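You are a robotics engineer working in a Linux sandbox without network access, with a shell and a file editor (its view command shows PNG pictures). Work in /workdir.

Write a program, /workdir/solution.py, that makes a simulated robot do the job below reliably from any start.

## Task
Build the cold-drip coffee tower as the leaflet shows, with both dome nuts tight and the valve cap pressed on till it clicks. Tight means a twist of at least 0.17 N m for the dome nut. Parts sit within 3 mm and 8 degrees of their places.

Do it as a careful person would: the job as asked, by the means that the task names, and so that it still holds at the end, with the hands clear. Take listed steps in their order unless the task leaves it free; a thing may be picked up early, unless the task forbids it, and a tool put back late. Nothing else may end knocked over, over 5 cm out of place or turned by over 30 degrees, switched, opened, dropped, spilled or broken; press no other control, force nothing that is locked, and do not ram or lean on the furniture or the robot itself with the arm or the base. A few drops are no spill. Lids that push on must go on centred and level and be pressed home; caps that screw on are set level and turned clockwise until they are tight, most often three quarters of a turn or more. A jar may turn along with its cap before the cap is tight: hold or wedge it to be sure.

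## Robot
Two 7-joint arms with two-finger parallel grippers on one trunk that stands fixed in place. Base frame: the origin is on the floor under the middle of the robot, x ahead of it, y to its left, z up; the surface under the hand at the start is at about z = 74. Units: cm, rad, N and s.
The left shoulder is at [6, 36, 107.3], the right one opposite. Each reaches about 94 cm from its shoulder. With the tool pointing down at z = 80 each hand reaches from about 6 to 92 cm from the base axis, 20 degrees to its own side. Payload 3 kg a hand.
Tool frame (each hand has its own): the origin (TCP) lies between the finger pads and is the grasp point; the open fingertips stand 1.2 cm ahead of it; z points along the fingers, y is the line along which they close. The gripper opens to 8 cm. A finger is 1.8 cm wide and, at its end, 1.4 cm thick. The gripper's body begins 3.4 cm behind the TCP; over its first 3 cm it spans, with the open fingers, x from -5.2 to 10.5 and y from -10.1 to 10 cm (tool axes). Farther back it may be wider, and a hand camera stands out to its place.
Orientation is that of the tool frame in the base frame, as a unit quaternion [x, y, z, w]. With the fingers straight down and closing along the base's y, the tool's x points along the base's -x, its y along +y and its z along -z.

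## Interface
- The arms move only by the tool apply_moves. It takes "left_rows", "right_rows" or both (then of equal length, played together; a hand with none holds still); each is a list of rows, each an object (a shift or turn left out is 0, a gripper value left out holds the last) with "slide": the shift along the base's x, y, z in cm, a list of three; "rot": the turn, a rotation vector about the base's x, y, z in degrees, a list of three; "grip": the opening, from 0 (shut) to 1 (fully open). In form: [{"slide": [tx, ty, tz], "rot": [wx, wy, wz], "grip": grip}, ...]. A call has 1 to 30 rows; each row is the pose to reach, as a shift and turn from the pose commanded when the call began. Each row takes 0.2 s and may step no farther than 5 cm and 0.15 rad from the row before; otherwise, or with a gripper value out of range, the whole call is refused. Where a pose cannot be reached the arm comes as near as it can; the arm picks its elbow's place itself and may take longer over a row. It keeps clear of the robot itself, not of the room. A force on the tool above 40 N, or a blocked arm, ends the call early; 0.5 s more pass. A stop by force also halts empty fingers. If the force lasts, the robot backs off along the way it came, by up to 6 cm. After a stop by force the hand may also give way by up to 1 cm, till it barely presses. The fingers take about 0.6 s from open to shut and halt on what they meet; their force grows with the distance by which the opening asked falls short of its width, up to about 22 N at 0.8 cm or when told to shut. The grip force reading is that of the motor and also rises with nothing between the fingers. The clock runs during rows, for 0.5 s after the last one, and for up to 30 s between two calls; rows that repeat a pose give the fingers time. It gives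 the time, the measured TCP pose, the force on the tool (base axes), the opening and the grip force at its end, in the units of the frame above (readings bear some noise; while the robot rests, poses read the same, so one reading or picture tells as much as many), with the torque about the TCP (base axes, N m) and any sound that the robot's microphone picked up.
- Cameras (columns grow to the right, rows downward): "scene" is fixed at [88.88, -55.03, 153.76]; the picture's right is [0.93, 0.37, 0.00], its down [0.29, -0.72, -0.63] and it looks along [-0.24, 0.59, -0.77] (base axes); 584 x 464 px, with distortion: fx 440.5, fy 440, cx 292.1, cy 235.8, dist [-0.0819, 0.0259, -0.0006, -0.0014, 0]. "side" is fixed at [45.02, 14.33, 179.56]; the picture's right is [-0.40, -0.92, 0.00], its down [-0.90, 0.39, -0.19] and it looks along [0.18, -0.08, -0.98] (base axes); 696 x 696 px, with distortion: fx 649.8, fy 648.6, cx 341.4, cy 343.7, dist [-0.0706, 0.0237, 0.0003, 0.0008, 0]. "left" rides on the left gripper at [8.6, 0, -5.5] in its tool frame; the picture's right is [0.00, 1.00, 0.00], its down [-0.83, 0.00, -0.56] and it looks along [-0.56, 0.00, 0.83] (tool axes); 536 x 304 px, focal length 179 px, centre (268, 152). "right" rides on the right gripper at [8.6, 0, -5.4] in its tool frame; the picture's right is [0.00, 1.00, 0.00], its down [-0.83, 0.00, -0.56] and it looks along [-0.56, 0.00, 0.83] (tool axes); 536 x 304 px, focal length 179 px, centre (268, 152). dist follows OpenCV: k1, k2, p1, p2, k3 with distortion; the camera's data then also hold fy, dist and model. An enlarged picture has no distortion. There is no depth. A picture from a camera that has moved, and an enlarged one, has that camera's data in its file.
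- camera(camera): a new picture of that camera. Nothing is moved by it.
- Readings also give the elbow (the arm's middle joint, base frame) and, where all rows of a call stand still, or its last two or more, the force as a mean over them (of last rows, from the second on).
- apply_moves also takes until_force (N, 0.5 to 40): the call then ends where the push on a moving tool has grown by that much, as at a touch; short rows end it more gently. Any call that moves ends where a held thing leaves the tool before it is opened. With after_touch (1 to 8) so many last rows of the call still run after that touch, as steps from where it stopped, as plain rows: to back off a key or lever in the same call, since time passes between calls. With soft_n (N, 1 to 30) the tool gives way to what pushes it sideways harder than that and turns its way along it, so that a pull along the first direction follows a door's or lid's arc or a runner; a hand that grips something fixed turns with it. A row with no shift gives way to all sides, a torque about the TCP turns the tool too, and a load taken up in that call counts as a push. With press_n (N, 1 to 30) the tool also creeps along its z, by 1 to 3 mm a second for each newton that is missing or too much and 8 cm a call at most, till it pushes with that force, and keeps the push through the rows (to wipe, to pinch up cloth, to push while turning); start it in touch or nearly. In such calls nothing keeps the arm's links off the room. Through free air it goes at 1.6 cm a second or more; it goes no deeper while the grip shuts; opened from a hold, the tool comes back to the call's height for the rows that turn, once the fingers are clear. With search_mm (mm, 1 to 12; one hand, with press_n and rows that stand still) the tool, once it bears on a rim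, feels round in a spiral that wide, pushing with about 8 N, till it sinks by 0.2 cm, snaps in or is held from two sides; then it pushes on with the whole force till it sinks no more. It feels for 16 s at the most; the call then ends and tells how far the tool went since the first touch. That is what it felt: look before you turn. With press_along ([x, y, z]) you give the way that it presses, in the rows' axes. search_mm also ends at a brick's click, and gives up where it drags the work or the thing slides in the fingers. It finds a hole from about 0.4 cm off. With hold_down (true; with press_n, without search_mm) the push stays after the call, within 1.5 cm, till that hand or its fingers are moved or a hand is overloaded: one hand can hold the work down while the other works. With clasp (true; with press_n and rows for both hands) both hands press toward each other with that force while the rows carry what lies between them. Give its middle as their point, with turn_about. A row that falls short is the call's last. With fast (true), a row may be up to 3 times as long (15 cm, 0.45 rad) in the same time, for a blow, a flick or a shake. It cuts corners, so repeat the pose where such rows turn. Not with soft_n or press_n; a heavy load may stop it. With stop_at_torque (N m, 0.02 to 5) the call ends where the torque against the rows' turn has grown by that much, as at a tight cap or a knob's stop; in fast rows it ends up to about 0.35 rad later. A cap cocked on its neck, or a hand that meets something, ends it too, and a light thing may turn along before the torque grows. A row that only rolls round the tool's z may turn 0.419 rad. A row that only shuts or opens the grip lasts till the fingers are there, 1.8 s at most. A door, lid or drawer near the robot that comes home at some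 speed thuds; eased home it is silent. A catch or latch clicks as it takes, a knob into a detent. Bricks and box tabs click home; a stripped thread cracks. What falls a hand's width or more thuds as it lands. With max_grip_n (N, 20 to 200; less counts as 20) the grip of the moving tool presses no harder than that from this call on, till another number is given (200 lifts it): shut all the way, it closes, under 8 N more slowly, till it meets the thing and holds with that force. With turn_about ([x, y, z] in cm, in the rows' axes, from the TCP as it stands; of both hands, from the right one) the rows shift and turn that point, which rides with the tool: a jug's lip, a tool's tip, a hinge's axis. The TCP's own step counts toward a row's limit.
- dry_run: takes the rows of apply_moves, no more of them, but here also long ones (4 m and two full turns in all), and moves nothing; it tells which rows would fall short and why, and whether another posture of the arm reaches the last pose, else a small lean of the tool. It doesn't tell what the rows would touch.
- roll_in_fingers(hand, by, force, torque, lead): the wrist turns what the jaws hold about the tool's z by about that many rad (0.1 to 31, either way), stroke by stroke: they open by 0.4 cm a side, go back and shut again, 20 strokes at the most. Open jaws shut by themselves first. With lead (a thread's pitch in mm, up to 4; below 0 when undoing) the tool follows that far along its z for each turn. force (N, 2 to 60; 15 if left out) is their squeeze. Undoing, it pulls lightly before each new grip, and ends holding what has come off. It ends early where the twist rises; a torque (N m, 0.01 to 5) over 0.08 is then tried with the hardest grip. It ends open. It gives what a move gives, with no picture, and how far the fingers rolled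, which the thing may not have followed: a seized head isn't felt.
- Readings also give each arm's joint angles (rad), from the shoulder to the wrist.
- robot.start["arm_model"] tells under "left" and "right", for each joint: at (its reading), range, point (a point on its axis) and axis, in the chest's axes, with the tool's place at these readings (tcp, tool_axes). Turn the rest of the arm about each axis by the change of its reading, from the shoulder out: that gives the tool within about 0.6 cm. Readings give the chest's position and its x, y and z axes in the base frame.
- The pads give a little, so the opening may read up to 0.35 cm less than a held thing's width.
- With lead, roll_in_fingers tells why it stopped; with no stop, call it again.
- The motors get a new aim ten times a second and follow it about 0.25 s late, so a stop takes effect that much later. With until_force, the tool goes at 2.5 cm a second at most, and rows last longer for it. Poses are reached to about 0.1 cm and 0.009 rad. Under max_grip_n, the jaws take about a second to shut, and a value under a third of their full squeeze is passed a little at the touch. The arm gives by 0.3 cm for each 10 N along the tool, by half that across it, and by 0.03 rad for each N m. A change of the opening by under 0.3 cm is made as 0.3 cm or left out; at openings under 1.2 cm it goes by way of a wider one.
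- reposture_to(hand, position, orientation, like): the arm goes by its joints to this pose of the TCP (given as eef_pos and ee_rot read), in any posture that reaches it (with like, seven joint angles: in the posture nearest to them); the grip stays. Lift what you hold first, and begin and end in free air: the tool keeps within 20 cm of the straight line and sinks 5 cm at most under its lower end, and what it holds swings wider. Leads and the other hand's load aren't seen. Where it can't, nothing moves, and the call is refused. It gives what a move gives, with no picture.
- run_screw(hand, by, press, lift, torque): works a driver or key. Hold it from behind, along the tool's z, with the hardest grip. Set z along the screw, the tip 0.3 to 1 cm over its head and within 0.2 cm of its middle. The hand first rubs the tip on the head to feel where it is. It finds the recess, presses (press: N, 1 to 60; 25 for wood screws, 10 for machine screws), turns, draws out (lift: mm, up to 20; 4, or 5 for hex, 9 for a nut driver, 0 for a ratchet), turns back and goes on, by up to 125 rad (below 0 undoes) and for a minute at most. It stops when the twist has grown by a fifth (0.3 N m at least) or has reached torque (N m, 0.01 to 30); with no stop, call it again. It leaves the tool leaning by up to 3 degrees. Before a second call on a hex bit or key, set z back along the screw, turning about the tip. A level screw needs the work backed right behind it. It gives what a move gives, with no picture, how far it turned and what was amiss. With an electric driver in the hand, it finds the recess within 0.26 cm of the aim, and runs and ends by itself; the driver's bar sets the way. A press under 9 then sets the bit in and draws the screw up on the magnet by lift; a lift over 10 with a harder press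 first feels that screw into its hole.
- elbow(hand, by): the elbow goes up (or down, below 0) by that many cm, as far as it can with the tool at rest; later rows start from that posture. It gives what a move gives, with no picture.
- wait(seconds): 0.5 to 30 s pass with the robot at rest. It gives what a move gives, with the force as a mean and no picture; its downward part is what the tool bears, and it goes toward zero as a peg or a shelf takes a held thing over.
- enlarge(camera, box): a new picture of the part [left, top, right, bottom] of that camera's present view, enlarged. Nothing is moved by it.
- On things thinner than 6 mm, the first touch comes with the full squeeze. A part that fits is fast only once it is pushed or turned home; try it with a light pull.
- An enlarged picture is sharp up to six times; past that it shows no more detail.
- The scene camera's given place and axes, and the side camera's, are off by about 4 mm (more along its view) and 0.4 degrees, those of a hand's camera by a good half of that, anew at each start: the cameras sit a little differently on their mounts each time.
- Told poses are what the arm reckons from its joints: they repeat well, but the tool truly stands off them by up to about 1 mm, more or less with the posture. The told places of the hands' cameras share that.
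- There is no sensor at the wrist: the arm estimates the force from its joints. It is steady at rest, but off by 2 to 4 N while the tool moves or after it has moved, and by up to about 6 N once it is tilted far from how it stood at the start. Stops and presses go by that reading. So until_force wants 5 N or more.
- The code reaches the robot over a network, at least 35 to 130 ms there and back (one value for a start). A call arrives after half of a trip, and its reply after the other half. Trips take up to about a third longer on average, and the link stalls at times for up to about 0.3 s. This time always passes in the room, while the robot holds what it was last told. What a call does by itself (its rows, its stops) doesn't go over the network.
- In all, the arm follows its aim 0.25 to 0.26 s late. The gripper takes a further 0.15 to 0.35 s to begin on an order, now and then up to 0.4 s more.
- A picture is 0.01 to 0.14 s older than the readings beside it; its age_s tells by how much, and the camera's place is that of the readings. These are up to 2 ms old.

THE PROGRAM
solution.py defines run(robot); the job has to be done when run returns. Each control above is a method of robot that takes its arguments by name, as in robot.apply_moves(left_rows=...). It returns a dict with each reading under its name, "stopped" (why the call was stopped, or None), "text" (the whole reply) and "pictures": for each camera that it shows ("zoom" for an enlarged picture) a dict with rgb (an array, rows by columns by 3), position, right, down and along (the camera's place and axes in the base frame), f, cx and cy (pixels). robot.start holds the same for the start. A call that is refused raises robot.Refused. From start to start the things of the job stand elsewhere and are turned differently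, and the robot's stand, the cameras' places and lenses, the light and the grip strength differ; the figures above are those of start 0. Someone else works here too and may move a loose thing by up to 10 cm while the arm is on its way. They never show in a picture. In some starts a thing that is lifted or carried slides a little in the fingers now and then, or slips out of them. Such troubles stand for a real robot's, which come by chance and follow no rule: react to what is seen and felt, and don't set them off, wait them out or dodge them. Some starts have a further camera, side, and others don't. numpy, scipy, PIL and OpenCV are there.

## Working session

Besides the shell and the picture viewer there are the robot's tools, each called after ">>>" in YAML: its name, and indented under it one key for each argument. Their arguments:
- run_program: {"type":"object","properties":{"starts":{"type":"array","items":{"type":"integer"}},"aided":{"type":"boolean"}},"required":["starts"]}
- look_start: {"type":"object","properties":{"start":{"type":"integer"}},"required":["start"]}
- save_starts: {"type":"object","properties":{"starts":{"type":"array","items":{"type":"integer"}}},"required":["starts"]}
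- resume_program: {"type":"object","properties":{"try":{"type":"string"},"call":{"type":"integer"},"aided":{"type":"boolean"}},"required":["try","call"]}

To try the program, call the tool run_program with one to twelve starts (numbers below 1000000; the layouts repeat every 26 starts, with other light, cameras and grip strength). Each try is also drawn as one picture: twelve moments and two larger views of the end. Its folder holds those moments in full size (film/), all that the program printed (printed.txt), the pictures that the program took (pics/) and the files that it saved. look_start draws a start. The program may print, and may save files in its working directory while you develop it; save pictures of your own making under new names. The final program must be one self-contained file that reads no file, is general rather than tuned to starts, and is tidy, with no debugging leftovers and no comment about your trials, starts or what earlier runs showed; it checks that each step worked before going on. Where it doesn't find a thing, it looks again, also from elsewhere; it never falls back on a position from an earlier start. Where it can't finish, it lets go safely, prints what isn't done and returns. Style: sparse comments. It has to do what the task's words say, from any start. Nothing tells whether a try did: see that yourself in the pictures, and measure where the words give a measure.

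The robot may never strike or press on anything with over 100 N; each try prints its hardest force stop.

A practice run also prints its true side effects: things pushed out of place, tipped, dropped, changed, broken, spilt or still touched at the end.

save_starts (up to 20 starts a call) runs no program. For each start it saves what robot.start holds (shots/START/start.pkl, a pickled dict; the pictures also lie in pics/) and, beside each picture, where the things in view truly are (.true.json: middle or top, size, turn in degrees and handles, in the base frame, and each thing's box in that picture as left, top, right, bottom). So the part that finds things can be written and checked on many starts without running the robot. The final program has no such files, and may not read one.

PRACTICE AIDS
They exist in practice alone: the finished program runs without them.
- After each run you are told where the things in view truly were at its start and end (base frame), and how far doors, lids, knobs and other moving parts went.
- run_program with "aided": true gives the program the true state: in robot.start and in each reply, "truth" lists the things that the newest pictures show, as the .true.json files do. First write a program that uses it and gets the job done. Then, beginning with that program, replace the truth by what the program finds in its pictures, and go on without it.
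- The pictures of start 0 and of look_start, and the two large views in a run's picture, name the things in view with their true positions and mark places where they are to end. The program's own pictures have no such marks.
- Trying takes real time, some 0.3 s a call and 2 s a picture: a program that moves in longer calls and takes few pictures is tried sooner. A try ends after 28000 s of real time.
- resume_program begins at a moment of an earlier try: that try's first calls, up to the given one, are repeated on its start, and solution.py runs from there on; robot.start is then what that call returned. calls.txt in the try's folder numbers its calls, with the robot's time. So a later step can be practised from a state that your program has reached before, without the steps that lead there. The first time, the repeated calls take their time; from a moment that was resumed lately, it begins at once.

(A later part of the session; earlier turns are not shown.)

```bash
cd /workdir && cat dev/p5_arm.py dev/p6_plan.py
```

```text
# ---------------------------------------------------------------- the arms

EASY_POSTURE = np.array([0.1, 0.4, 0.05, 1.9, 0.0, 0.85, -0.7])


class Arm:
    """Joint model of one arm, for many postures at once."""

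    def __init__(self, start, hand):
        model = start['arm_model'][hand]
        chest = pose(start['chest position'], np.array(start['chest axes']).T)
        self.at, (self.low, self.high) = np.array(model['at']), np.array(model['range']).T
        self.points, self.axes = carry(chest, model['point']), unit(np.array(model['axis']) @ chest[:3, :3].T)
        self.tool = chest @ pose(model['tcp'], np.array(model['tool_axes']).T)
        self.cross = np.array([np.cross(np.eye(3), axis) for axis in self.axes])
        side = 1 if hand == 'left' else -1
        self.home = pose((63, 45 * side, 105), spin(Z, -82 * side) @ spin(Y, -35) @ DOWN)
        self.home_joints = self.follow(self.home[None], EASY_POSTURE[None], 30)[0]

    def chain(self, q):
        """Tool poses, and the points and axes of the joints."""
        R, p, points, axes = np.tile(np.eye(3), (len(q), 1, 1)), np.zeros((len(q), 3)), [], []
        for point, axis, K, turn in zip(self.points, self.axes, self.cross, (q - self.at).T[..., None, None]):
            points.append(R @ point + p)
            axes.append(R @ axis)
            R = R @ (np.eye(3) + np.sin(turn) * K + (1 - np.cos(turn)) * (K @ K))
            p = points[-1] - R @ point
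        return pose(p, R) @ self.tool, np.stack(points, 1), np.stack(axes, 1)

    def follow(self, T, q, rounds):
        """Joints that bring the tool to the poses T, going on from q as the arm itself would."""
        for _ in range(rounds):
            tool, points, axes = self.chain(q)
            shift, turn = difference(tool, T)
            error = np.c_[shift / 30, turn]
            error *= np.minimum(1, 0.4 / (np.linalg.norm(error, axis=1, keepdims=True) + 1e-9))
            J = np.concatenate([np.cross(axes, tool[:, None, :3, 3] - points) / 30, axes], 2)
            dq = J @ np.linalg.solve(np.swapaxes(J, 1, 2) @ J + 0.002 * np.eye(6), error[..., None])
            q = np.clip(q + dq[..., 0], self.low, self.high)
        return q

    def ease(self, T, q):
        """How far the joints stay from their limits and from a stretched arm; below 0 where T is not reached."""
        shift, turn = difference(self.chain(q)[0], T)
        room = np.minimum(np.minimum(q - self.low, self.high - q).min(1) - 0.08, q[:, 3] - 0.68)
        return np.where(np.linalg.norm(np.c_[shift, 30 * turn], axis=1) < 0.3, room, -1.0)

    def balls(self, q):
        """Centres and radii of balls that cover the arm from above the elbow down to the flange."""
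        tool, points, axes = self.chain(q)
        shoulder, elbow, wrist = points[:, 1], points[:, 3], points[:, 4]
        flange = tool[:, :3, 3] - 20.7 * tool[:, :3, 2]
        centres = [(shoulder + elbow) / 2] + [elbow + k * (wrist - elbow) for k in np.linspace(0, 1, 7)]
        centres += [wrist + k * axes[:, 5] for k in (-4.5, 4.5)] + [(wrist + flange) / 2]
        centres += [flange + k * tool[:, :3, 2] for k in (-4, 0, 4)]
        return np.stack(centres, 1), np.array([8.5] * 3 + [8.0] * 3 + [7.5, 6.5, 6.5, 6.5, 6.0, 5.8, 5.5, 5.3])

    def all_balls(self, q, opening):
        (centres, radii), hand = self.balls(q[None]), hand_balls(opening)
        return np.vstack([np.c_[centres[0], radii], np.c_[carry(self.chain(q[None])[0][0], hand[:, :3]), hand[:, 3]]])

    def posture(self, T):
        """The joints that the arm comes to have at these poses."""
        easy = self.chain(EASY_POSTURE[None])[0][0]
        q, (shift, turn) = np.tile(EASY_POSTURE, (len(T), 1)), difference(easy, T)
        for share in np.linspace(0, 1, 8)[1:]:
            R = Rotation.from_rotvec(share * turn).as_matrix() @ easy[:3, :3]
            q = self.follow(pose(easy[:3, 3] + share * shift, R), q, 1 if share < 1 else 6)
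        return q

    def rate(self, T, scene, opening, rise, back, least=0.2, sight=True):
        """The cost of working at each pose, with room to come in along the fingers and to rise; and the joints."""
        balls, cost, joints = hand_balls(opening), np.full(len(T), np.inf), np.zeros((len(T), 7))
        wrist = backed(T, 20.7)[:, :3, 3]
        keep = np.flatnonzero((np.linalg.norm(wrist - self.points[1], axis=1) < 81) & (wrist[:, 2] > TABLE + 5))
        keep = keep[Scene([]).clearance(carry(T[keep], balls[:, :3]), balls[:, 3]) > least]
        gap, ease = np.full((2, len(T)), 9.0)
        for k, at in enumerate((T, backed(T, back / 2), backed(T, back), shifted(T, rise * Z))):
            if len(keep):
                gap[keep] = np.minimum(gap[keep], scene.clearance(carry(at[keep], balls[:, :3]), balls[:, 3]))
                keep = keep[gap[keep] > least]
            if len(keep) and k != 1:
                q = self.follow(at[keep], joints[keep], 4) if k else self.posture(at[keep])
                joints[keep] = joints[keep] if k else q
                ease[keep] = np.minimum(ease[keep], self.ease(at[keep], q))
                gap[keep] = np.minimum(gap[keep], scene.clearance(*self.balls(q)))
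                keep = keep[(gap[keep] > least) & (ease[keep] > 0)]
        lean, slope = angle(T[keep, :3, 2], -Z), 90 - angle(T[keep, :3, :3] @ CAMERA_AXIS, -Z)
        cost[keep] = ((lean / 25) ** 1.5 + 0.4 / gap[keep] + 4 * np.maximum(0.35 - ease[keep], 0)
                      + sight * (np.maximum(35 - slope, 0) / 12 + np.maximum(slope - 72, 0) / 15)
                      + 3 * scene.cluttered(carry(T[keep], balls[:, :3]), balls[:, 3]))
        return cost, joints

    def sweep(self, q, path, scene, balls):
        """For each pose of a path that begins at q: the ease of the joints and the gap to the scene."""
        joints = np.array(list(accumulate(path, lambda q, T: self.follow(T[None], q, 2), initial=q[None]))[1:])[:, 0]
        gap = np.minimum(scene.clearance(carry(path, balls[:, :3]), balls[:, 3]), scene.clearance(*self.balls(joints)))
        return self.ease(path, joints), gap

    def raised(self, T, z, nearer):
        """The pose brought up to a height and toward the shoulder, at least as far as the reach demands."""
        T = lifted(T, z)
        wrist = backed(T, 20.7)[:3, 3] - self.points[1]
        span = np.sqrt(max(67 ** 2 - wrist[2] ** 2, 0)) + 8.8 * max(-T[2, 2], 0)
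        return shifted(T, -max(np.hypot(*wrist[:2]) - span, nearer) * unit(wrist * (1, 1, 0)))

    def detours(self, q, start, goal):
        """Batches of ways to the goal: straight or over the top, then with sidesteps at both ends."""
        aim, low, dice = self.posture(goal[None])[0], min(start[2, 3], goal[2, 3]), np.random.default_rng(0)
        tops = list(product((low + 5, low + 11, low + 18, 112, 120, 128), (0, 10, 20)))
        unwound = self.chain(np.linspace(q, aim, 5)[1:-1])[0][:, :3, :3]

        def over(first, last, z, nearer, unwind):
            first, last = self.raised(first, z, nearer), self.raised(last, z, nearer)
            return [first, *pose(np.linspace(first, last, 5)[1:-1, :3, 3], unwound)[:3 * unwind], last]

        for unwind in (True, False) if abs(aim[6] - q[6]) > 2.2 else (False, True):
            ways = [over(start, goal, 0, 0, unwind)[1:-1]]
            for z, nearer in tops:
                top = over(start, goal, z, nearer, unwind)
                ways += [top, top[1:], top[:-1]]
                if nearer:
                    ways.append([self.raised(start, z, 0)] + top + [self.raised(goal, z, 0)])
            yield ways
        for batch in range(6):
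            ways = []
            for top in 4 * tops:
                first, last = (shifted(T, dice.normal(2 * Z, (5, 5, 2)) * dice.integers(3)) for T in (start, goal))
                ways.append([first] + over(first, last, *top, batch % 2) + [last])
            yield ways

    def route(self, q, start, goal, scene, balls):
        """Poses that lead to the goal clear of the scene."""
        ends = scene.clearance(carry(np.array([start, goal]), balls[:, :3]), balls[:, 3])
        ends = np.minimum(ends, scene.clearance(*self.balls(np.vstack([q, self.posture(goal[None])]))))
        best, widest = None, min(0.3, ends.min() - 0.1)
        for ways in self.detours(q, start, goal):
            paths = [densely(start, way + [goal], 2.0, 0.1) for way in ways]
            for k in np.argsort([len(path) + 3 * len(way) for path, way in zip(paths, ways)]):
                away = [np.linalg.norm(paths[k][:, :3, 3] - T[:3, 3], axis=1) for T in (start, goal)]
                slack = 2.5 - np.minimum(2.5, np.min(ends[:, None] + 0.2 * np.array(away), 0))
                if np.min(scene.clearance(carry(paths[k], balls[:, :3]), balls[:, 3]) + slack) > widest:
                    ease, gap = self.sweep(q, paths[k], scene, balls)
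                    if ease.min() > -0.07 and gap.min() > min(0.2, ends.min() - 0.1) and np.min(gap + slack) > widest:
                        best, widest = ways[k] + [goal], np.min(gap + slack)
                if widest > 2.2:
                    break
            if widest > 1.5:
                break
        if best is None:
            raise Trouble('no clear way')
        return best


def other(hand):
    return HANDS[1 - HANDS.index(hand)]


def hand_balls(opening):
    """Balls that cover the gripper with its camera, in the tool frame: x, y, z, radius."""
    w, balls = opening / 2, []
    for side in (1, -1):
        balls += [(x, side * (w + 0.72), z, 0.72) for x in (-0.2, 0.2) for z in (0.5, -0.4)]
        balls += [(x, side * (w + y), 1.2, 0.0) for x in (-0.85, 0.85) for y in (0.05, 1.3)]
        balls += [(0, side * (w + 1.1), -1.5, 0.95), (0, side * (w + 1.45), -2.6, 1.1)]
    balls += [(x, y, -4.5, 1.0) for x in (-1.4, 0, 1.4) for y in np.linspace(-9, 9, 13) if x or abs(y) < 3.1]
    balls += [(0, y, z, 2.9) for y in np.linspace(-7.6, 7.6, 5) for z in (-6.5, -9.5, -12.0)]
    balls += [(-3.8, y, z, 1.8) for y in (-0.5, 0.5) for z in (-5.5, -7.0)]
    balls += [(8.9, y, -6.6, 2.6) for y in (-0.9, 0.9)] + [(7.5, 0, -9.5, 2.6), (4.5, 0, -12, 2.8)]
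    return np.array(balls)


def hand_body(T, opening, whole):
    """The fingers, or the whole hand, as far as they hide things from a camera."""
    solids = [block(a, b, z0, z1, '', y=side * (opening / 2 + y)) for side in (1, -1)
              for a, b, z0, z1, y in ((0.95, 0.78, 28.9, 31.3, 0.72), (1.1, 1.3, 26.6, 28.9, 1.35))]
    if whole:
        solids += [block(2.7, 10.2, 16, 26.6, ''), block(8, 2.2, 20, 25.6, '', x=2.7), disc(4.8, 0, 16, '')]
    return Body('hand', backed(T, 30), tuple(solids))


class Scene:
    """What a hand has to keep clear of."""

    def __init__(self, bodies, balls=np.zeros((0, 4)), clutter=None):
        self.bodies, self.balls, self.clutter = bodies, balls, clutter

    def room(self, points):
        """How far points are, over the table, from the low things that are no part of the kit."""
        if self.clutter is None:
            return np.full(points.shape[:-1], 9.0)
        return sample(self.clutter, (points[..., 1::-1] - (WORKTOP[2], WORKTOP[0])) / CELL)

    def cluttered(self, centres, radii):
        gaps = np.hypot(self.room(centres), np.maximum(centres[..., 2] - TABLE - 2.2, 0)) - radii
        return np.maximum(0.5 - gaps.min(-1), 0)

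    def clearance(self, centres, radii):
        """The least gap for each of several sets of balls, counted up to 3 cm."""
        gaps = np.minimum(centres[..., 2] - radii - TABLE + 0.15, 3.0)
        radii = np.broadcast_to(radii, gaps.shape)
        for body in self.bodies:
            near = np.sum(np.square(centres - body.centre), -1) < np.square(body.radius + radii + 3)
            if near.any():
                gaps[near] = np.minimum(gaps[near], body.distance(centres[near]) - radii[near])
        for ball in np.array_split(self.balls, len(self.balls) // 6) if len(self.balls) else ():
            middle = ball[:, :3].mean(0)
            reach = np.max(np.linalg.norm(ball[:, :3] - middle, axis=1) + ball[:, 3]) + 4
            near = np.sum(np.square(centres - middle), -1) < np.square(reach + radii)
            apart = cdist(centres[near], ball[:, :3]) - ball[:, 3] - 0.8
            gaps[near] = np.minimum(gaps[near], apart.min(1) - radii[near])
        return gaps.min(-1)


# ---------------------------------------------------------------- planning

BACK_OFF, LIFT = 6.0, 4.5
# How the fingers may be pitched on a part: the usual ways, more of them, and all the rest.
PITCHES = ((0, 10, 20), range(30, 121, 15), (15, 25, 35, 40, 50, 55, 67, 82, 112, 127, 135, 142, 150, 165, 180))


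def backed(T, by):
    return T @ pose(-by * Z)


def retreat(part):
    """How far the open fingers go back to be clear of a part."""
    return BACK_OFF if part.height > 2 else 3.3


def densely(start, poses, step, turn=0.13, eased=False):
    """Poses in small steps along straight legs."""
    path = []
    for T in poses:
        shift, rotation = difference(start, T)
        count = int((1.5 if eased else 1) * max(np.linalg.norm(shift) / step, np.linalg.norm(rotation) / turn)) + 1
        share = np.arange(1, count + 1) / count
        path += list(between(start, T, share ** 2 * (3 - 2 * share) if eased else share))
        start = T


@cache
def holds_of(kind):
    """Tool poses in a part's frame, by way of holding it and by turn round it; and each way's cost and tier."""
    grip, body, ways = GRIPS[kind], Body(kind, np.eye(4)), []
    palm = np.array([ball for ball in hand_balls(grip.width) if ball[2] < -4])
    turns = np.arange(0, 360, 15 if kind in ROUND else 180 if kind == 'shelf' else 90)
    for tier, pitches in enumerate(PITCHES):
        for (rank, height), offset, pitch in product(enumerate(grip.heights), grip.offsets, {*pitches, *-np.array(pitches)}):
            for back in (0, 0.45, 0.8) if abs(pitch) >= 30 and body.height > 5 else (0,):
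                T = backed(pose((offset, 0, height), spin(Y, pitch) @ DOWN), back)
                if np.min(body.distance(carry(T, palm[:, :3])) - palm[:, 3]) > 0.3:
                    ways += [(pose(R=spin(Z, turns + first)) @ T, 0.4 * rank + back + abs(offset) / 3, tier)
                             for first in ((0, 5, 10) if tier == 2 and kind in ROUND else (0,))]
    return tuple(map(np.array, zip(*ways)))


class Site:
    """A part where it lies or is to go, with what each hold on it costs there."""

    def __init__(self, arms, part, scene, rise=LIFT, back=BACK_OFF):
        self.arms, self.part, self.scene, self.room = arms, part, scene, (rise, back)
        self.rated = {hand: np.full((2,) + holds_of(part.kind)[0].shape[:2], np.nan) for hand in HANDS}

    def rate(self, hand, ways, scene):
        holds, grip = holds_of(self.part.kind)[0][ways], GRIPS[self.part.kind]
        cost, q = self.arms[hand].rate((self.part.T @ holds).reshape(-1, 4, 4), scene, grip.width + grip.gap, *self.room)
        return np.reshape([cost, q[:, 6]], (2,) + holds.shape[:2])

    def ratings(self, hand, ways):
        """The costs, and the wrist's roll, for these ways of holding and all turns."""
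        idle, new = self.arms[other(hand)], ways[np.isnan(self.rated[hand][0, ways, 0])]
        for some in np.array_split(new, len(new) // 100 + 1) if len(new) else ():
            scene = Scene(self.scene.bodies, idle.all_balls(idle.home_joints, 8.0), self.scene.clutter)
            self.rated[hand][:, some] = self.rate(hand, some, scene)
        return self.rated[hand][:, ways]


def side_holds(arm, post, scene):
    """The best ways to take a post from the side: cost, the tool's pose on the post, and joints."""
    holds = np.array([pose(height * Z, spin(Z, turn) @ spin(Y, pitch) @ DOWN) for height, turn, pitch
                      in product((3.5, 5), range(0, 360, 90), (90, -90, 75, -75, 60, -60))])
    costs, q = arm.rate(post.T @ holds, scene, 3.2, 0.5, BACK_OFF, sight=False)
    costs = (costs - 5) / 3 + np.maximum(np.abs(q - arm.home_joints)[:, :6].max(1) - 1.2, 0)
    return [(costs[k], holds[k], q[k]) for k in np.argsort(costs)[:6] if np.isfinite(costs[k])]


class NutSite(Site):
    """A nut's seat, where one hand turns in strokes while the other steadies a post: if it can, the nut's own."""

    def __init__(self, posts, *site):
        super().__init__(*site)
        self.posts, self.steady = posts, {}

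    def rate(self, hand, ways, scene):
        helper, best = self.arms[other(hand)], np.full_like(self.rated[hand][:, ways], np.inf)
        for post, extra in zip(self.posts, (1, 5)):
            for effort, hold, q in side_holds(helper, post, self.scene) if best[0].min() > extra + 1 else ():
                cost, roll = super().rate(hand, ways, Scene(scene.bodies, helper.all_balls(q, 3.2)))
                linked = np.isfinite(cost) & np.isfinite(np.roll(cost, 1, 1)) & (np.abs(roll - np.roll(roll, 1, 1)) < 1)
                back, forth = (np.cumprod([np.roll(linked, way * n + min(way, 0), 1) for n in range(24)], 0).sum(0)
                               for way in (1, -1))
                cost += extra + effort + 14 / np.maximum(back + forth, 1) - np.minimum(back, forth).clip(0, 2) / 2
                cost[back + forth < 3] = np.inf
                for k in np.flatnonzero(cost.min(1) < best[0].min(1)):
                    best[:, k], self.steady[hand, ways[k]] = (cost[k], roll[k]), (post, hold)
        return np.array([best[0], np.nan_to_num(best[1], posinf=0)])


@dataclass
class Transfer:
    """A way to carry a part: the tool's pose on the part, and the part's pose at the end."""
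    cost: float
    hand: str
    number: int
    hold: np.ndarray
    end: np.ndarray


def transfers(source, goal, enough=(6, 9, 0)):
    """The ways to bring a part from one site to another, best first."""
    (holds, own, tiers), found = holds_of(source.part.kind), []
    for tier, good in enumerate(enough):
        for hand in HANDS:
            ways = np.flatnonzero(tiers == tier)
            ways = ways[np.isfinite(source.ratings(hand, ways)[0]).any(1)]
            (pick, roll), (place, last_roll) = source.ratings(hand, ways), goal.ratings(hand, ways)
            roll = np.abs(roll[:, :, None] - last_roll[:, None])
            cost = own[ways, None, None] + pick[:, :, None] + place[:, None] + roll / 6 + (roll > 2.7)
            for k in np.argsort(cost.min((1, 2)))[:4]:
                i, j = np.unravel_index(cost[k].argmin(), cost[k].shape)
                first, last = holds[ways[k], [i, j]]
                found.append(Transfer(cost[k, i, j], hand, ways[k], first, goal.part.T @ last @ inverse(first)))
        found = sorted((way for way in found if np.isfinite(way.cost)), key=lambda way: way.cost)
        if price(found) < good:
            break
    return found


def price(ways):
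    return ways[0].cost if ways else np.inf


def vantages(arm, point, distance, scene, count):
    """Tool poses from which the camera looks at a point from different sides."""
    R = np.array([spin(Z, yaw) @ spin(Y, pitch) @ DOWN for pitch in (0, 15, -15, -30) for yaw in range(0, 360, 15)])
    T = pose(point - R @ (CAMERA_AT + distance * CAMERA_AXIS), R)
    cost, q = arm.rate(T, scene, 8.0, 0.0, 0.0, least=2.0)
    rolls = q[cost < 4, 6]
    if not len(rolls):
        return []
    return [T[np.argmin(cost + 3 * np.abs(q[:, 6] - roll))] for roll in np.linspace(*np.quantile(rolls, (0.1, 0.9)), count)]
```

```bash
cd /workdir && cat dev/p7_rig.py dev/p8_world.py
```

```text
# ---------------------------------------------------------------- the robot

class Rig:
    """The robot's readings, moves and pictures."""

    def __init__(self, robot):
        self.robot, self.now, self.sounds = robot, dict(robot.start), ''
        self.arms = {hand: Arm(robot.start, hand) for hand in HANDS}
        self.mounts = {hand: np.eye(4) for hand in HANDS}
        self.lenses = {hand: View(self.call('camera', camera=hand)['pictures'][hand]) for hand in HANDS}
        self.cameras = {hand: inverse(self.tool(hand)) @ self.lenses[hand].told for hand in HANDS}

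    def call(self, name, **arguments):
        try:
            reply = getattr(self.robot, name)(**arguments)
        except self.robot.Refused as refusal:
            raise Trouble(f'{name} was refused: {refusal}')
        self.now.update(reply)
        self.sounds += str(reply.get('heard', ''))
        return reply

    def tool(self, hand):
        return pose(self.now[hand + '_eef_pos'], Rotation.from_quat(self.now[hand + '_ee_rot']).as_matrix())

    def joints(self, hand):
        return np.array(self.now[hand + '_joint angles'])

    def width(self, hand):
        return self.now[hand + '_gripper_width']

    def play(self, paths, opening=None, **options):
        """Leads each hand along its poses. Tells whether a touch or twist that was asked for ended it."""
        grip = {} if opening is None else {'grip': min(opening / 8, 1.0)}
        for first in range(0, max(map(len, paths.values())), 30):
            rows = {hand + '_rows': [
                {'slide': shift.tolist(), 'rot': np.degrees(turn).tolist(), **grip}
                for shift, turn in zip(*difference(self.tool(hand), path[first:first + 30]))]
                for hand, path in paths.items()}
            stopped = self.call('apply_moves', **rows, **options)['stopped']
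            if stopped and options and 'asked' in stopped:
                return True
            if stopped:
                raise Lost(stopped)
        return False

    def move(self, hand, T, opening=None, step=4.5):
        self.play({hand: densely(self.tool(hand), [T], step, eased=True)}, opening)
        if np.linalg.norm(difference(self.tool(hand), T)[0]) > 1.5:
            raise Trouble(f'the {hand} hand fell short')

    def move_both(self, goals):
        count = max(len(densely(self.tool(hand), [T], 4.5, eased=True)) for hand, T in goals.items())
        share = np.arange(1, count + 1) / count
        self.play({hand: between(self.tool(hand), T, share ** 2 * (3 - 2 * share)) for hand, T in goals.items()})

    def settle(self, hand, T):
        for _ in range(3):
            shift, turn = difference(self.tool(hand), T)
            if np.linalg.norm(shift) > 0.05 or np.linalg.norm(turn) > 0.005:
                self.move(hand, T, step=1.5)

    def feel(self, hand, T, force, step=0.3):
        """Goes slowly toward the pose. Tells whether something was met on the way."""
        return self.play({hand: densely(self.tool(hand), [T], step)}, until_force=force)

    def feel_round(self, hand):
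        """Searches, pressing down, for the hole beside which the held part has landed."""
        self.call('apply_moves', **{hand + '_rows': [{}, {}]}, press_n=8, press_along=[0, 0, -1], search_mm=4)

    def jaws(self, hand, opening):
        self.call('apply_moves', **{hand + '_rows': [{'grip': min(opening / 8, 1.0)}]})
        return self.width(hand)

    def reposture(self, hand):
        arm = self.arms[hand]
        self.call('reposture_to', hand=hand, position=arm.home[:3, 3].tolist(), like=arm.home_joints.tolist(),
                  orientation=Rotation.from_matrix(arm.home[:3, :3]).as_quat().tolist())

    def enlarge(self, hand, box):
        return self.call('enlarge', camera=hand, box=[float(edge) for edge in box])['pictures']['zoom']

    def view(self, hand, picture):
        return View(picture, self.mounts[hand], [hand_body(self.tool(h), self.width(h), h != hand) for h in HANDS])

    def lens(self, hand):
        self.lenses[hand].T = self.tool(hand) @ self.cameras[hand]
        return self.lenses[hand]

    def sees(self, hand, points):
        return self.lens(hand).shows(self.lens(hand).project(points)).mean() > 0.6

    def look(self, hand, points):
        """An enlarged view that takes in the points, as far as the camera does."""
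        lens = self.lens(hand)
        uv, margin = lens.project(points), 1.2 * min(lens.scale(points.mean(0)), 20)
        box = np.r_[np.clip(uv.min(0) - margin, 0, lens.size - 40), np.clip(uv.max(0) + margin, 40, lens.size)]
        return self.view(hand, self.enlarge(hand, box))

    def watch(self, hand, points):
        """Views of the points from the working hand and, less sure of its own place, from the other one."""
        views = [self.look(hand, points)]
        if self.sees(other(hand), points):
            views.append(self.look(other(hand), points))
            views[1].slack = motions_at(views[1].eye, shifts=[0.15 * X, 0.15 * Y, 0.03 * Z])
        return views

    def panorama(self, hand):
        wide = self.call('camera', camera=hand)['pictures'][hand]
        tiles = [self.enlarge(hand, (u, v, u + 178, v + 101)) for u in (90, 268) for v in (0, 101)]
        return self.view(hand, mosaic(wide, tiles))


# ---------------------------------------------------------------- keeping track of things

SURVEY = (((46, 40), (46, -8)), ((46, 8), (46, -42)), ((66, 4), (66, -40)), ((66, 40), (66, -4)))
KIT = ('base', 'full rack', 'leaflet', 'shelf', 'shelf', 'holder', 'tank', 'glass', 'flask', 'lid', 'funnel',
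       'sieve', 'filter', 'cap', 'nut', 'nut')


class World:
    """What is known of the table, and the moves that keep clear of it."""

    def __init__(self, robot):
        self.rig = Rig(robot)
        self.tower, self.loose, self.fixtures, self.missing = [], [], [], list(KIT)
        self.clutter, self.calibrated, self.held, self.origin = None, False, {}, None

    def bodies(self, *but):
        return [body for body in self.tower + self.loose + self.fixtures if body not in but]

    def round_about(self, *but):
        """All that may hide a thing."""
        return self.bodies(*but) + self.in_hands()

    def scene(self, hand, *but):
        idle = other(hand)
        balls = self.rig.arms[idle].all_balls(self.rig.joints(idle), self.rig.width(idle))
        return Scene(self.bodies(*but), balls, self.clutter)

    def travel(self, hand, goal, opening=None):
        rig, balls = self.rig, hand_balls(max(opening or 0, self.rig.width(hand)))
        if hand in self.held:
            part, hold = self.held[hand]
            balls = np.vstack([balls, np.insert(part.at(inverse(hold)).skin(), 3, 0, 1)])
        for T in rig.arms[hand].route(rig.joints(hand), rig.tool(hand), goal, self.scene(hand), balls):
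            rig.move(hand, T, opening)

    def parked(self, hand):
        return np.linalg.norm(difference(self.rig.tool(hand), self.rig.arms[hand].home)[0]) < 0.5

    def park(self, hand):
        rig, arm = self.rig, self.rig.arms[hand]
        if not self.parked(hand) or rig.width(hand) < 7.5:
            self.travel(hand, arm.home, 8.0)
        if np.abs(rig.joints(hand) - arm.home_joints).max() > 0.15:
            rig.reposture(hand)

    def photograph(self, shift):
        """Views of the whole table, by hand."""
        rig, views = self.rig, {hand: [] for hand in HANDS}
        z = max([112] + [body.T[2, 3] + body.height + 6 for body in self.tower])
        rig.move_both({hand: lifted(rig.tool(hand), z) for hand in HANDS})
        for spots in SURVEY:
            rig.move_both({hand: pose(np.r_[spot + shift, z], DOWN) for hand, spot in zip(HANDS, spots)})
            for hand in HANDS:
                views[hand].append(rig.panorama(hand))
        rig.move_both({hand: lifted(rig.arms[hand].home, z) for hand in HANDS})
        for hand in HANDS:
            self.park(hand)
        return views

    def calibrate(self, hand, base, wide):
        rig, close = self.rig, []
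        near, far = (vantages(rig.arms[hand], base.centre, distance, self.scene(hand), 3) for distance in (27, 41))
        for T in near + far[::-1]:
            self.travel(hand, T)
            close.append(rig.look(hand, base.skin()))
        self.park(hand)
        close.append(rig.look(hand, base.skin()))
        mount, quality = calibrate(base.at(base.T), close + wide, self.bodies(base))
        if len(close) < 4 or quality < 0.45:
            raise Trouble(f'the {hand} camera could not be calibrated')
        rig.mounts[hand] = mount
        for view in wide:
            view.T = view.told @ mount

    def find(self, views):
        for kind in list(self.missing):
            found = search(kind, views, self.bodies())
            if found and found[0][0] > 0.5:
                body = found[0][1]
                self.missing.remove(kind)
                if kind == 'full rack':
                    self.fixtures.append(Body('rack', body.T))
                    self.loose += [Body(name, body.T @ pose((x, 0, z))) for name, x, z in RACKED]
                else:
                    (self.tower if kind == 'base' else self.loose if kind in GRIPS else self.fixtures).append(body)

    def recheck(self, views):
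        """Fits the loose things anew, and counts those as missing that are no longer there."""
        for body in self.loose + [body for body in self.fixtures if body.kind == 'holder']:
            if refit(body, views, self.bodies(body)) < 0.5:
                (self.loose if body in self.loose else self.fixtures).remove(body)
                self.missing.append(body.kind)

    def survey(self, shift=np.zeros(2)):
        by_hand = self.photograph(shift)
        views = by_hand['left'] + by_hand['right']
        if not self.calibrated:
            self.tower, self.loose, self.fixtures, self.missing = [], [], [], list(KIT)
            self.find(views)
            if not self.tower:
                raise Trouble('the base is not to be seen')
            for hand in HANDS:
                self.calibrate(hand, self.tower[0], by_hand[hand])
            self.tower, self.loose, self.fixtures, self.missing = [], [], [], list(KIT)
            self.calibrated = True
        self.recheck(views)
        self.find(views)
        self.clutter = clutter_map(views, self.bodies())

    def track_base(self, hand):
        """Follows the base with all that stands on it, if the camera has it in view."""
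        base = self.tower[0]
        if self.rig.sees(hand, base.skin()):
            seen, view = base.at(base.T), self.rig.look(hand, base.skin())
            motions = motions_at(base.centre, [0.7 * Z], [0.2 * X, 0.2 * Y])
            if fit(seen, [view], self.round_about(base), motions, 0.5) > 0.3:
                self.move_tower(seen.T)

    def move_tower(self, T):
        move = T @ inverse(self.tower[0].T)
        for body in self.tower:
            body.T = move @ body.T

    def in_hands(self):
        return [part.at(self.rig.tool(hand) @ inverse(hold)) for hand, (part, hold) in self.held.items()]

    def track(self, members, views):
        """Fits members of the tower, which may lean and turn a little in their seats."""
        for body in members:
            turns = [] if body.kind == 'base' else [0.8 * X, 0.8 * Y]
            turns += [] if body.kind in ROUND else [(1.5 if body.kind == 'upper post' else 0.7) * Z]
            seen = body.at(body.T)
            motions = motions_at(body.T[:3, 3], turns, [0.1 * X, 0.1 * Y])
            if best_fit(seen, leanings(body), views, self.round_about(body), motions, 0.3) > 0.25:
                body.T = seen.T

    def track_held(self, hand, views):
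        """Fits the part in the fingers. It stays square between the pads, but may slide and swing there."""
        (part, hold), tool = self.held[hand], self.rig.tool(hand)
        across, closing, along = tool[:3, :3].T
        down, large = closing * closing[2] - Z, part.radius > 2
        motions = motions_at(tool[:3, 3], [(2 if large else 0.7) * closing], [0.3 * down, 0.06 * across, 0.06 * along])
        likely = product((0, 0.6, 1.2), (0,), (0, 8, -8) if large else (0,))
        unlikely = product((-0.6, 0, 0.6, 1.2, 1.9), (0, 0.6, -0.6), (0, 8, -8, 17, -17, 28, -28, 42, -42))
        for slips in (likely, unlikely):
            part.T = tool @ inverse(hold)
            guesses = [shifted(turned(part.T, spin(closing, swing), tool[:3, 3]), sunk * down + side * np.cross(closing, down))
                       for sunk, side, swing in slips if sunk or side or swing]
            share = best_fit(part, guesses, views, self.bodies(), motions, 0.35)
            if share > part.fair_share - 0.08:
                break
        if share < 0.2:
            raise Trouble(f'the {part.kind} is not seen in the fingers')
        self.held[hand] = part, inverse(part.T) @ tool


def leanings(body):
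    """The poses into which a part may tip in its seat: only the needle has much play."""
    upright = pose(body.T[:3, 3] + 1.5 * (body.T[:3, 2] - Z))
    return [turned(upright, spin(spin(Z, way) @ X, lean), carry(upright, 1.5 * Z))
            for lean, ways in ((0, 1), (3.3, 6), (6.5, 10)) for way in np.arange(ways) * 360 / ways
            if body.kind == 'needle']
```

```bash
cd /workdir && cat dev/p9_build.py
```

```text
# ---------------------------------------------------------------- building

HOVER = 2.2
TIGHT = 0.19
RETRY_SHIFTS = np.array([(0, 0, 0), (0, 0, 0), (0.17, 0, 0), (-0.17, 0, 0), (0, 0.17, 0), (0, -0.17, 0)])


class Builder(World):
    def __init__(self, robot):
        super().__init__(robot)
        self.tried = []

    def place_of(self, step):
        kind, side, z = STEPS[step]
        return Body(kind, self.tower[0].T @ pose((side * POST_X, 0, z)))

    def parents(self, step):
        return [self.tower[k] for k in PARENTS[step]]

    def mouth(self, step, body):
        """Where a member of the tower takes the part of that step."""
        place = self.place_of(step)
        x = POST_X * round(carry(inverse(body.T), place.T[:3, 3])[0] / POST_X) * (body.width > POST_X)
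        return np.r_[carry(body.T, (x, 0, 3.0 if place.kind == 'needle' else body.height))[:2], place.T[2, 3]]

    def seat_of(self, step, end):
        """The planned end pose, brought onto the parts that take it as they now stand."""
        kind, parents = STEPS[step][0], self.parents(step)
        mouths = [self.mouth(step, body) for body in parents[:2 if kind == 'shelf' else 1]]
        line = mouths[0] - mouths[1] if kind == 'shelf' else parents[0].T[:3, 0]
        turn = 0 if kind in ROUND else (np.degrees(np.arctan2(line[1], line[0])) - yaw_of(end) + 45) % 90 - 45
        return pose(np.mean(mouths, 0), spin(Z, turn) @ end[:3, :3])

    def goal(self, step, scene, tower):
        place, grip = self.place_of(step), GRIPS[STEPS[step][0]]
        site = self.rig.arms, place.at(shifted(place.T, grip.drop * Z)), scene, grip.depth + HOVER - grip.drop, retreat(place)
        if place.kind != 'nut':
            return Site(*site)
        posts = [body for body in tower if body.kind == 'upper post']
        return NutSite(sorted(posts, key=lambda post: post is not tower[PARENTS[step][0]]), *site)

    def plan(self, step, tower, loose):
        """The part that is best taken for a step, its ways to its place, and that place."""
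        options = []
        for part in loose:
            rest = [body for body in loose if body is not part]
            if part.kind == STEPS[step][0] and not any(covers(body, part) for body in rest):
                scene = Scene(tower + rest + self.fixtures, clutter=self.clutter)
                goal = self.goal(step, scene, tower)
                if part.kind == 'nut' and on_seat(part, goal.part):
                    part.T = pose(part.T[:3, 3], goal.part.T[:3, :3])
                    return part, transfers(goal, goal), goal
                options.append((part, transfers(Site(self.rig.arms, part, scene), goal), goal))
        if not options:
            raise Lost(f'no {STEPS[step][0]} is found')
        return min(options, key=lambda option: price(option[1]))

    def awkward(self):
        """The parts that will not go straight to their places when their turn comes, with those places."""
        tower, loose, found = list(self.tower), list(self.loose), []
        for step in range(len(tower) - 1, len(STEPS)):
            if any(part.kind == STEPS[step][0] for part in loose):
                part, ways, goal = self.plan(step, tower, loose)
                loose.remove(part)
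                if price(ways) > 8:
                    found.append((part, goal, price(ways)))
            tower.append(self.place_of(step))
        return found

    def spots(self, part):
        """Poses in which the part could be put down for a while, the handiest first."""
        scene, spots = Scene(self.bodies(part), clutter=self.clutter), []
        grid = np.array([(x, y, TABLE + 1.0) for x in range(44, 81, 2) for y in range(-44, 45, 2)])
        room = np.min([body.distance(grid) for body in scene.bodies] + [scene.room(grid) + 1], 0) - part.radius
        for k in np.argsort(np.hypot(grid[:, 0] - 56, grid[:, 1] / 2) / 4 - np.minimum(room, 6)):
            if room[k] > 0.5 and len(spots) < 10 and all(np.linalg.norm(grid[k] - spot) > 11 for spot in spots):
                spots.append(grid[k])
        vessel, poses = part.kind in ('glass', 'tank'), []
        for holder in self.fixtures:
            for x in (4.6, -4.6) if vessel and holder.kind == 'holder' else ():
                if all(body.distance(carry(holder.T, (x, 0, 6))) > 3.3 for body in self.bodies(part, holder)):
                    poses.append(holder.T @ pose((x, 0, 0.9)))
        yaws = range(0, 360, 45) if vessel else (0,) if part.kind in ROUND else (0, 45, 90, 135)
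        return poses + [shifted(resting(part.kind, rest, yaw).T, spot * (1, 1, 0))
                        for rest in (VESSEL_RESTS[1:] if vessel else UPRIGHT) for spot in spots for yaw in yaws]

    def stage(self, part, goal, now):
        """Puts a part down where it is easier to bring to its goal from, if there is such a place."""
        arms, scene = self.rig.arms, Scene(self.bodies(part), clutter=self.clutter)
        source, best = Site(arms, part, scene), (np.inf, None)
        for T in self.spots(part):
            ways = transfers(source, Site(arms, part.at(T), scene))
            if price(ways) < min(best[0], now - 1):
                worst = max(price(ways), price(transfers(Site(arms, part.at(T), goal.scene), goal, (6, 0))))
                best = min(best, (worst, ways), key=lambda pair: pair[0])
            if best[0] < 5.5:
                break
        if best[0] < now - 1:
            way = self.choose(best[1])
            self.pick(part, way)
            self.put_down(way.hand, way.end)
            self.tried = []
        return best[0] < now - 1

    def choose(self, ways):
        """The best way, counting against it those like it that have just failed."""
        way = min(ways, key=lambda way: way.cost + sum(1 + 2 * (way.number == old.number)
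                                                       for old in self.tried if old.hand == way.hand))
        self.tried.append(way)
        return way

    def grasp(self, part, way):
        rig, hand, grip = self.rig, way.hand, GRIPS[part.kind]
        self.travel(hand, backed(part.T @ way.hold, BACK_OFF), grip.width + grip.gap)
        for _ in range(3):
            seen = part.at(part.T)
            if refit(seen, rig.watch(hand, part.skin()), self.bodies(part), 0.7) < 0.45:
                raise Lost(f'the {part.kind} is no longer where it was')
            moved, part.T = np.abs(seen.skin() - part.skin()).max(), seen.T
            rig.settle(hand, backed(part.T @ way.hold, BACK_OFF if moved > 0.5 else BACK_OFF - 1))
            if moved <= 0.5:
                break
        if rig.feel(hand, backed(part.T @ way.hold, 0.3), 10, 0.5):
            raise Lost(f'the hand met something on its way to the {part.kind}')
        rig.settle(hand, part.T @ way.hold)
        hold = inverse(part.T) @ rig.tool(hand)
        if not -0.65 < rig.jaws(hand, 0) - grip.width < 0.2:
            raise Lost(f'the {part.kind} is not in the fingers')
        self.loose.remove(part)
        self.held[hand], self.origin = (part, hold), part.T

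    def pick(self, part, way):
        self.grasp(part, way)
        self.rig.move(way.hand, shifted(self.rig.tool(way.hand), LIFT * Z), step=1.5)
        self.look_at_held(way.hand)

    def look_at_held(self, hand):
        self.track_held(hand, self.rig.watch(hand, self.in_hands()[0].skin()))

    def release(self, hand):
        rig, (part, hold) = self.rig, self.held.pop(hand)
        part.T = rig.tool(hand) @ inverse(hold)
        self.loose.append(part)
        self.withdraw(hand, GRIPS[part.kind].width + GRIPS[part.kind].gap, retreat(part))

    def withdraw(self, hand, opening, by=BACK_OFF):
        self.rig.jaws(hand, opening)
        self.rig.move(hand, backed(self.rig.tool(hand), by), step=1.5)

    def put_down(self, hand, end):
        rig, part = self.rig, self.held[hand][0]
        self.travel(hand, shifted(end, LIFT * Z) @ self.held[hand][1])
        self.look_at_held(hand)
        for shift in RETRY_SHIFTS[1:]:
            rig.settle(hand, shifted(end, shift + (LIFT - 1) * Z) @ self.held[hand][1])
            rig.feel(hand, shifted(end, shift - 0.8 * Z) @ self.held[hand][1], 6)
            if self.in_hands()[0].T[2, 3] - end[2, 3] < 0.8:
                break
        self.release(hand)
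        refit(part, rig.watch(hand, part.skin()), self.bodies(part))
        self.park(hand)

    def aim(self, hand, step, end):
        """Looks at the held part together with what takes it, and gives its end pose."""
        part, parents = self.in_hands()[0], self.parents(step)
        points = np.vstack([body.skin() for body in parents])
        views = self.rig.watch(hand, np.vstack([part.skin(), points[np.linalg.norm(points - end[:3, 3], axis=1) < 11]]))
        self.track_held(hand, views)
        if part.kind != 'shelf':
            self.track(parents, views)
        return self.seat_of(step, end)

    def insert(self, hand, step, end):
        """Brings the held part into its seat."""
        rig, part, grip = self.rig, self.held[hand][0], GRIPS[STEPS[step][0]]

        def over(height, shift=0):
            return shifted(end, height * Z + shift) @ self.held[hand][1]

        def seated():
            return abs(self.in_hands()[0].T[2, 3] - end[2, 3] - grip.drop - grip.stand / 2) < 0.35 + grip.stand / 2

        end = self.seat_of(step, end)
        self.travel(hand, over(grip.depth + HOVER))
        self.track_base(hand)
        end = self.aim(hand, step, end)
        for shift in RETRY_SHIFTS:
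            rig.move(hand, over(grip.depth + 1.0), step=1.2)
            end = self.aim(hand, step, end)
            rig.settle(hand, over(grip.depth + 0.45, shift))
            if part.kind == 'lid':
                if rig.feel(hand, over(grip.depth - 1.0, shift), 7):
                    continue
                self.look_at_held(hand)
                if angle(part.T[:3, 2], Z) > 4:
                    continue
                end = pose(self.mouth(step, self.parents(step)[1]), end[:3, :3])
                rig.settle(hand, over(grip.depth - 1.2))
            met = rig.feel(hand, over(grip.drop or -0.8, shift), 8)
            if met and not seated() and part.width < 1.5:
                rig.feel_round(hand)
            if seated() and (met or grip.drop):
                return end
        rig.move(hand, over(grip.depth + HOVER), step=1.2)
        raise Trouble(f'the {part.kind} does not go into its seat')

    def steady(self, hand, post, hold):
        """Takes hold of a post from the side and brings it upright and square."""
        rig, step = self.rig, self.tower.index(post) - 1
        self.travel(hand, backed(post.T @ hold, BACK_OFF), 3.6)
        self.track_base(hand)
        self.track([post], rig.watch(hand, post.skin()))
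        place = self.place_of(step).T
        square = place @ pose(R=spin(Z, 90 * round((yaw_of(post.T) - yaw_of(place)) / 90)))
        T = pose((post.T @ hold)[:3, 3], (square @ hold)[:3, :3])
        rig.settle(hand, backed(T, BACK_OFF - 1))
        if rig.feel(hand, T, 10, 0.5) or not 1.7 < rig.jaws(hand, 0) < 2.3:
            raise Trouble('the post is not in the fingers')
        rig.settle(hand, shifted(square @ hold, (rig.tool(hand) - square @ hold)[2, 3] * Z))
        post.T = square

    def free_turn(self, hand, seated, axis, way):
        """How many degrees the hand can turn round the nut, anticlockwise (1) or clockwise (-1)."""
        path = np.array([turned(seated, spin(Z, way * turn), axis) for turn in range(5, 171, 5)])
        scene = self.scene(hand)
        scene.balls[:, 3] -= 0.4
        ease, gap = self.rig.arms[hand].sweep(self.rig.joints(hand), path, scene, hand_balls(3.7))
        return 5 * int(np.cumprod((ease > 0) & (gap > 0.1)).sum())

    def tighten(self, hand, end):
        """Turns the nut down in strokes, till one after the other is stopped at once by its twist."""
        rig, start, (nut, hold) = self.rig, self.rig.tool(hand), self.held[hand]
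        axis, lowest = (start @ inverse(hold))[:3, 3], min((end @ hold)[2, 3] - start[2, 3], 0)
        forth = self.free_turn(hand, shifted(start, lowest * Z), axis, -1)
        back = min(self.free_turn(hand, shifted(start, lowest * Z), axis, 1), 170 - forth)
        if back + forth < 45:
            raise Trouble('there is no room to turn the nut')
        nut.T, at, total, firm = end, 0.0, 0.0, 0
        self.loose.append(self.held.pop(hand)[0])

        def sweep(to, opening=None, step=7.0, **options):
            turns = np.linspace(at, to, int(abs(to - at) / step) + 2)[1:]
            sunk = np.maximum(-0.05 - (total + (opening is None) * (at - turns)) / 3600, lowest)
            path = np.array([shifted(turned(start, spin(Z, turn), axis), z * Z) for turn, z in zip(turns, sunk)])
            stopped = rig.play({hand: path}, opening, **options)
            return stopped, to + np.degrees(difference(path[-1], rig.tool(hand))[1][2])

        while total < 8.5 * 360 and (firm < 3 or total < 5 * 360):
            stopped, reached = sweep(8 - forth, stop_at_torque=TIGHT)
            firm = firm + 1 if stopped and at - reached < 40 else 0
            total, at = total + max(at - reached, 30), reached
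            rig.jaws(hand, 3.7)
            at = sweep(back, 3.7)[1]
            if not 2.25 < rig.jaws(hand, 0) < 2.7:
                raise Lost('the nut is not in the fingers')
        sweep(back - 37, step=3.0)
        self.withdraw(hand, 3.7, retreat(nut))

    def press_cap(self, hand, end):
        rig = self.rig
        for force in (14, 20, 26):
            if 'snap' not in rig.sounds:
                rig.feel(hand, shifted(end, -1.0 * Z) @ self.held[hand][1], force, 0.2)
        if 'snap' not in rig.sounds:
            raise Trouble('the cap did not click')

    def verify(self, hand, part, end):
        """Takes the part as built in, if it is seen to sit in its place."""
        turns = [2 * X, 2 * Y] + ([] if part.kind in ROUND else [2 * Z])
        motions, views = motions_at(end[:3, 3], turns, [0.08 * X, 0.08 * Y, 0.25 * Z]), []
        for vantage in [None] + vantages(self.rig.arms[hand], part.centre, 20, self.scene(hand), 2):
            if vantage is not None:
                self.travel(hand, vantage)
            points, part.T = part.at(end).skin(), end
            views += [self.rig.look(hand, points)] if views else self.rig.watch(hand, points)
            share = best_fit(part, leanings(part), views, self.bodies(part), motions, 0.4)
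            off, lean = part.T[:3, 3] - end[:3, 3], angle(part.T[:3, 2], Z) / (2 if part.kind == 'needle' else 1)
            if share > part.fair_share and abs(off[2]) < 0.3 and np.hypot(*off[:2]) < 0.5 and lean < 5:
                part.T[2, 3] = end[2, 3]
                self.loose.remove(part)
                self.tower.append(part)
                return
        if share > part.fair_share:
            raise Trouble(f'the {part.kind} does not sit in its place')
        self.loose.remove(part)
        self.missing.append(part.kind)
        raise Lost(f'the {part.kind} is not in its place')

    def screw_on(self, step, part, way, goal):
        hand, helper, own = way.hand, other(way.hand), self.parents(step)[0]
        post, hold = goal.steady[hand, way.number]
        if on_seat(part, goal.part):
            self.steady(helper, post, hold)
            self.grasp(part, way)
            end = self.seat_of(step, way.end)
        else:
            self.pick(part, way)
            self.travel(hand, self.rig.arms[hand].home)
            self.steady(helper, post, hold)
            end = self.insert(hand, step, way.end)
        self.tighten(hand, end)
        if post is not own:
            for _, hold, _ in side_holds(self.rig.arms[hand], own, self.scene(hand))[:1]:
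                self.steady(hand, own, hold)
                self.withdraw(hand, 3.6)
        self.withdraw(helper, 3.6)
        self.park(helper)
        return end

    def set_on(self, step, part, way):
        rig, hand = self.rig, way.hand
        if part.kind == 'shelf':
            self.travel(hand, shifted(way.end, (GRIPS['shelf'].depth + HOVER) * Z) @ way.hold)
            self.track_base(hand)
            self.track(self.parents(step), rig.watch(hand, np.vstack([post.skin() for post in self.parents(step)])))
        self.pick(part, way)
        rig.sounds = ''
        end = self.insert(hand, step, way.end)
        if part.kind == 'cap':
            self.press_cap(hand, end)
        self.release(hand)
        return end

    def do_step(self, step):
        part, ways, goal = self.plan(step, self.tower, self.loose)
        if price(ways) > 8 and not on_seat(part, goal.part) and self.stage(part, goal, price(ways)):
            part, ways, goal = self.plan(step, self.tower, self.loose)
        if not ways:
            raise Lost(f'no way is found to bring the {part.kind} to its place')
        way = self.choose(ways)
        end = self.screw_on(step, part, way, goal) if part.kind == 'nut' else self.set_on(step, part, way)
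        self.verify(way.hand, part, end)
        self.tried = []
        self.park(way.hand)

    def let_go(self):
        """Puts back what is held and takes both hands out of the way."""
        rig = self.rig
        for hand in sorted(HANDS, key=lambda hand: hand in self.held):
            if hand in self.held and rig.width(hand) < 0.5 * GRIPS[self.held[hand][0].kind].width:
                self.missing.append(self.held.pop(hand)[0].kind)
            if hand in self.held:
                self.put_down(hand, self.origin)
            elif not self.parked(hand):
                self.withdraw(hand, rig.width(hand) + 1.2)
            self.park(hand)

    def build(self):
        unsure = True
        for _ in range(8):
            try:
                if self.calibrated:
                    self.let_go()
                if unsure:
                    self.survey()
                    unsure = False
                pending = self.awkward()
                while len(self.tower) <= len(STEPS):
                    pending = [entry for entry in pending if entry[0] in self.loose and not self.stage(*entry)]
                    self.do_step(len(self.tower) - 1)
                return
            except Trouble as trouble:
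                print('Trying again:', trouble)
                unsure = unsure or isinstance(trouble, Lost)


def on_seat(part, place):
    return np.linalg.norm(part.centre - place.centre) < 1.5


def covers(upper, lower):
    """Whether a thing lies on another."""
    return upper.kind == lower.kind == 'shelf' and upper.distance(lower.skin() + 1.2 * Z).min() < -0.3


def run(robot):
    Builder(robot).build()
```

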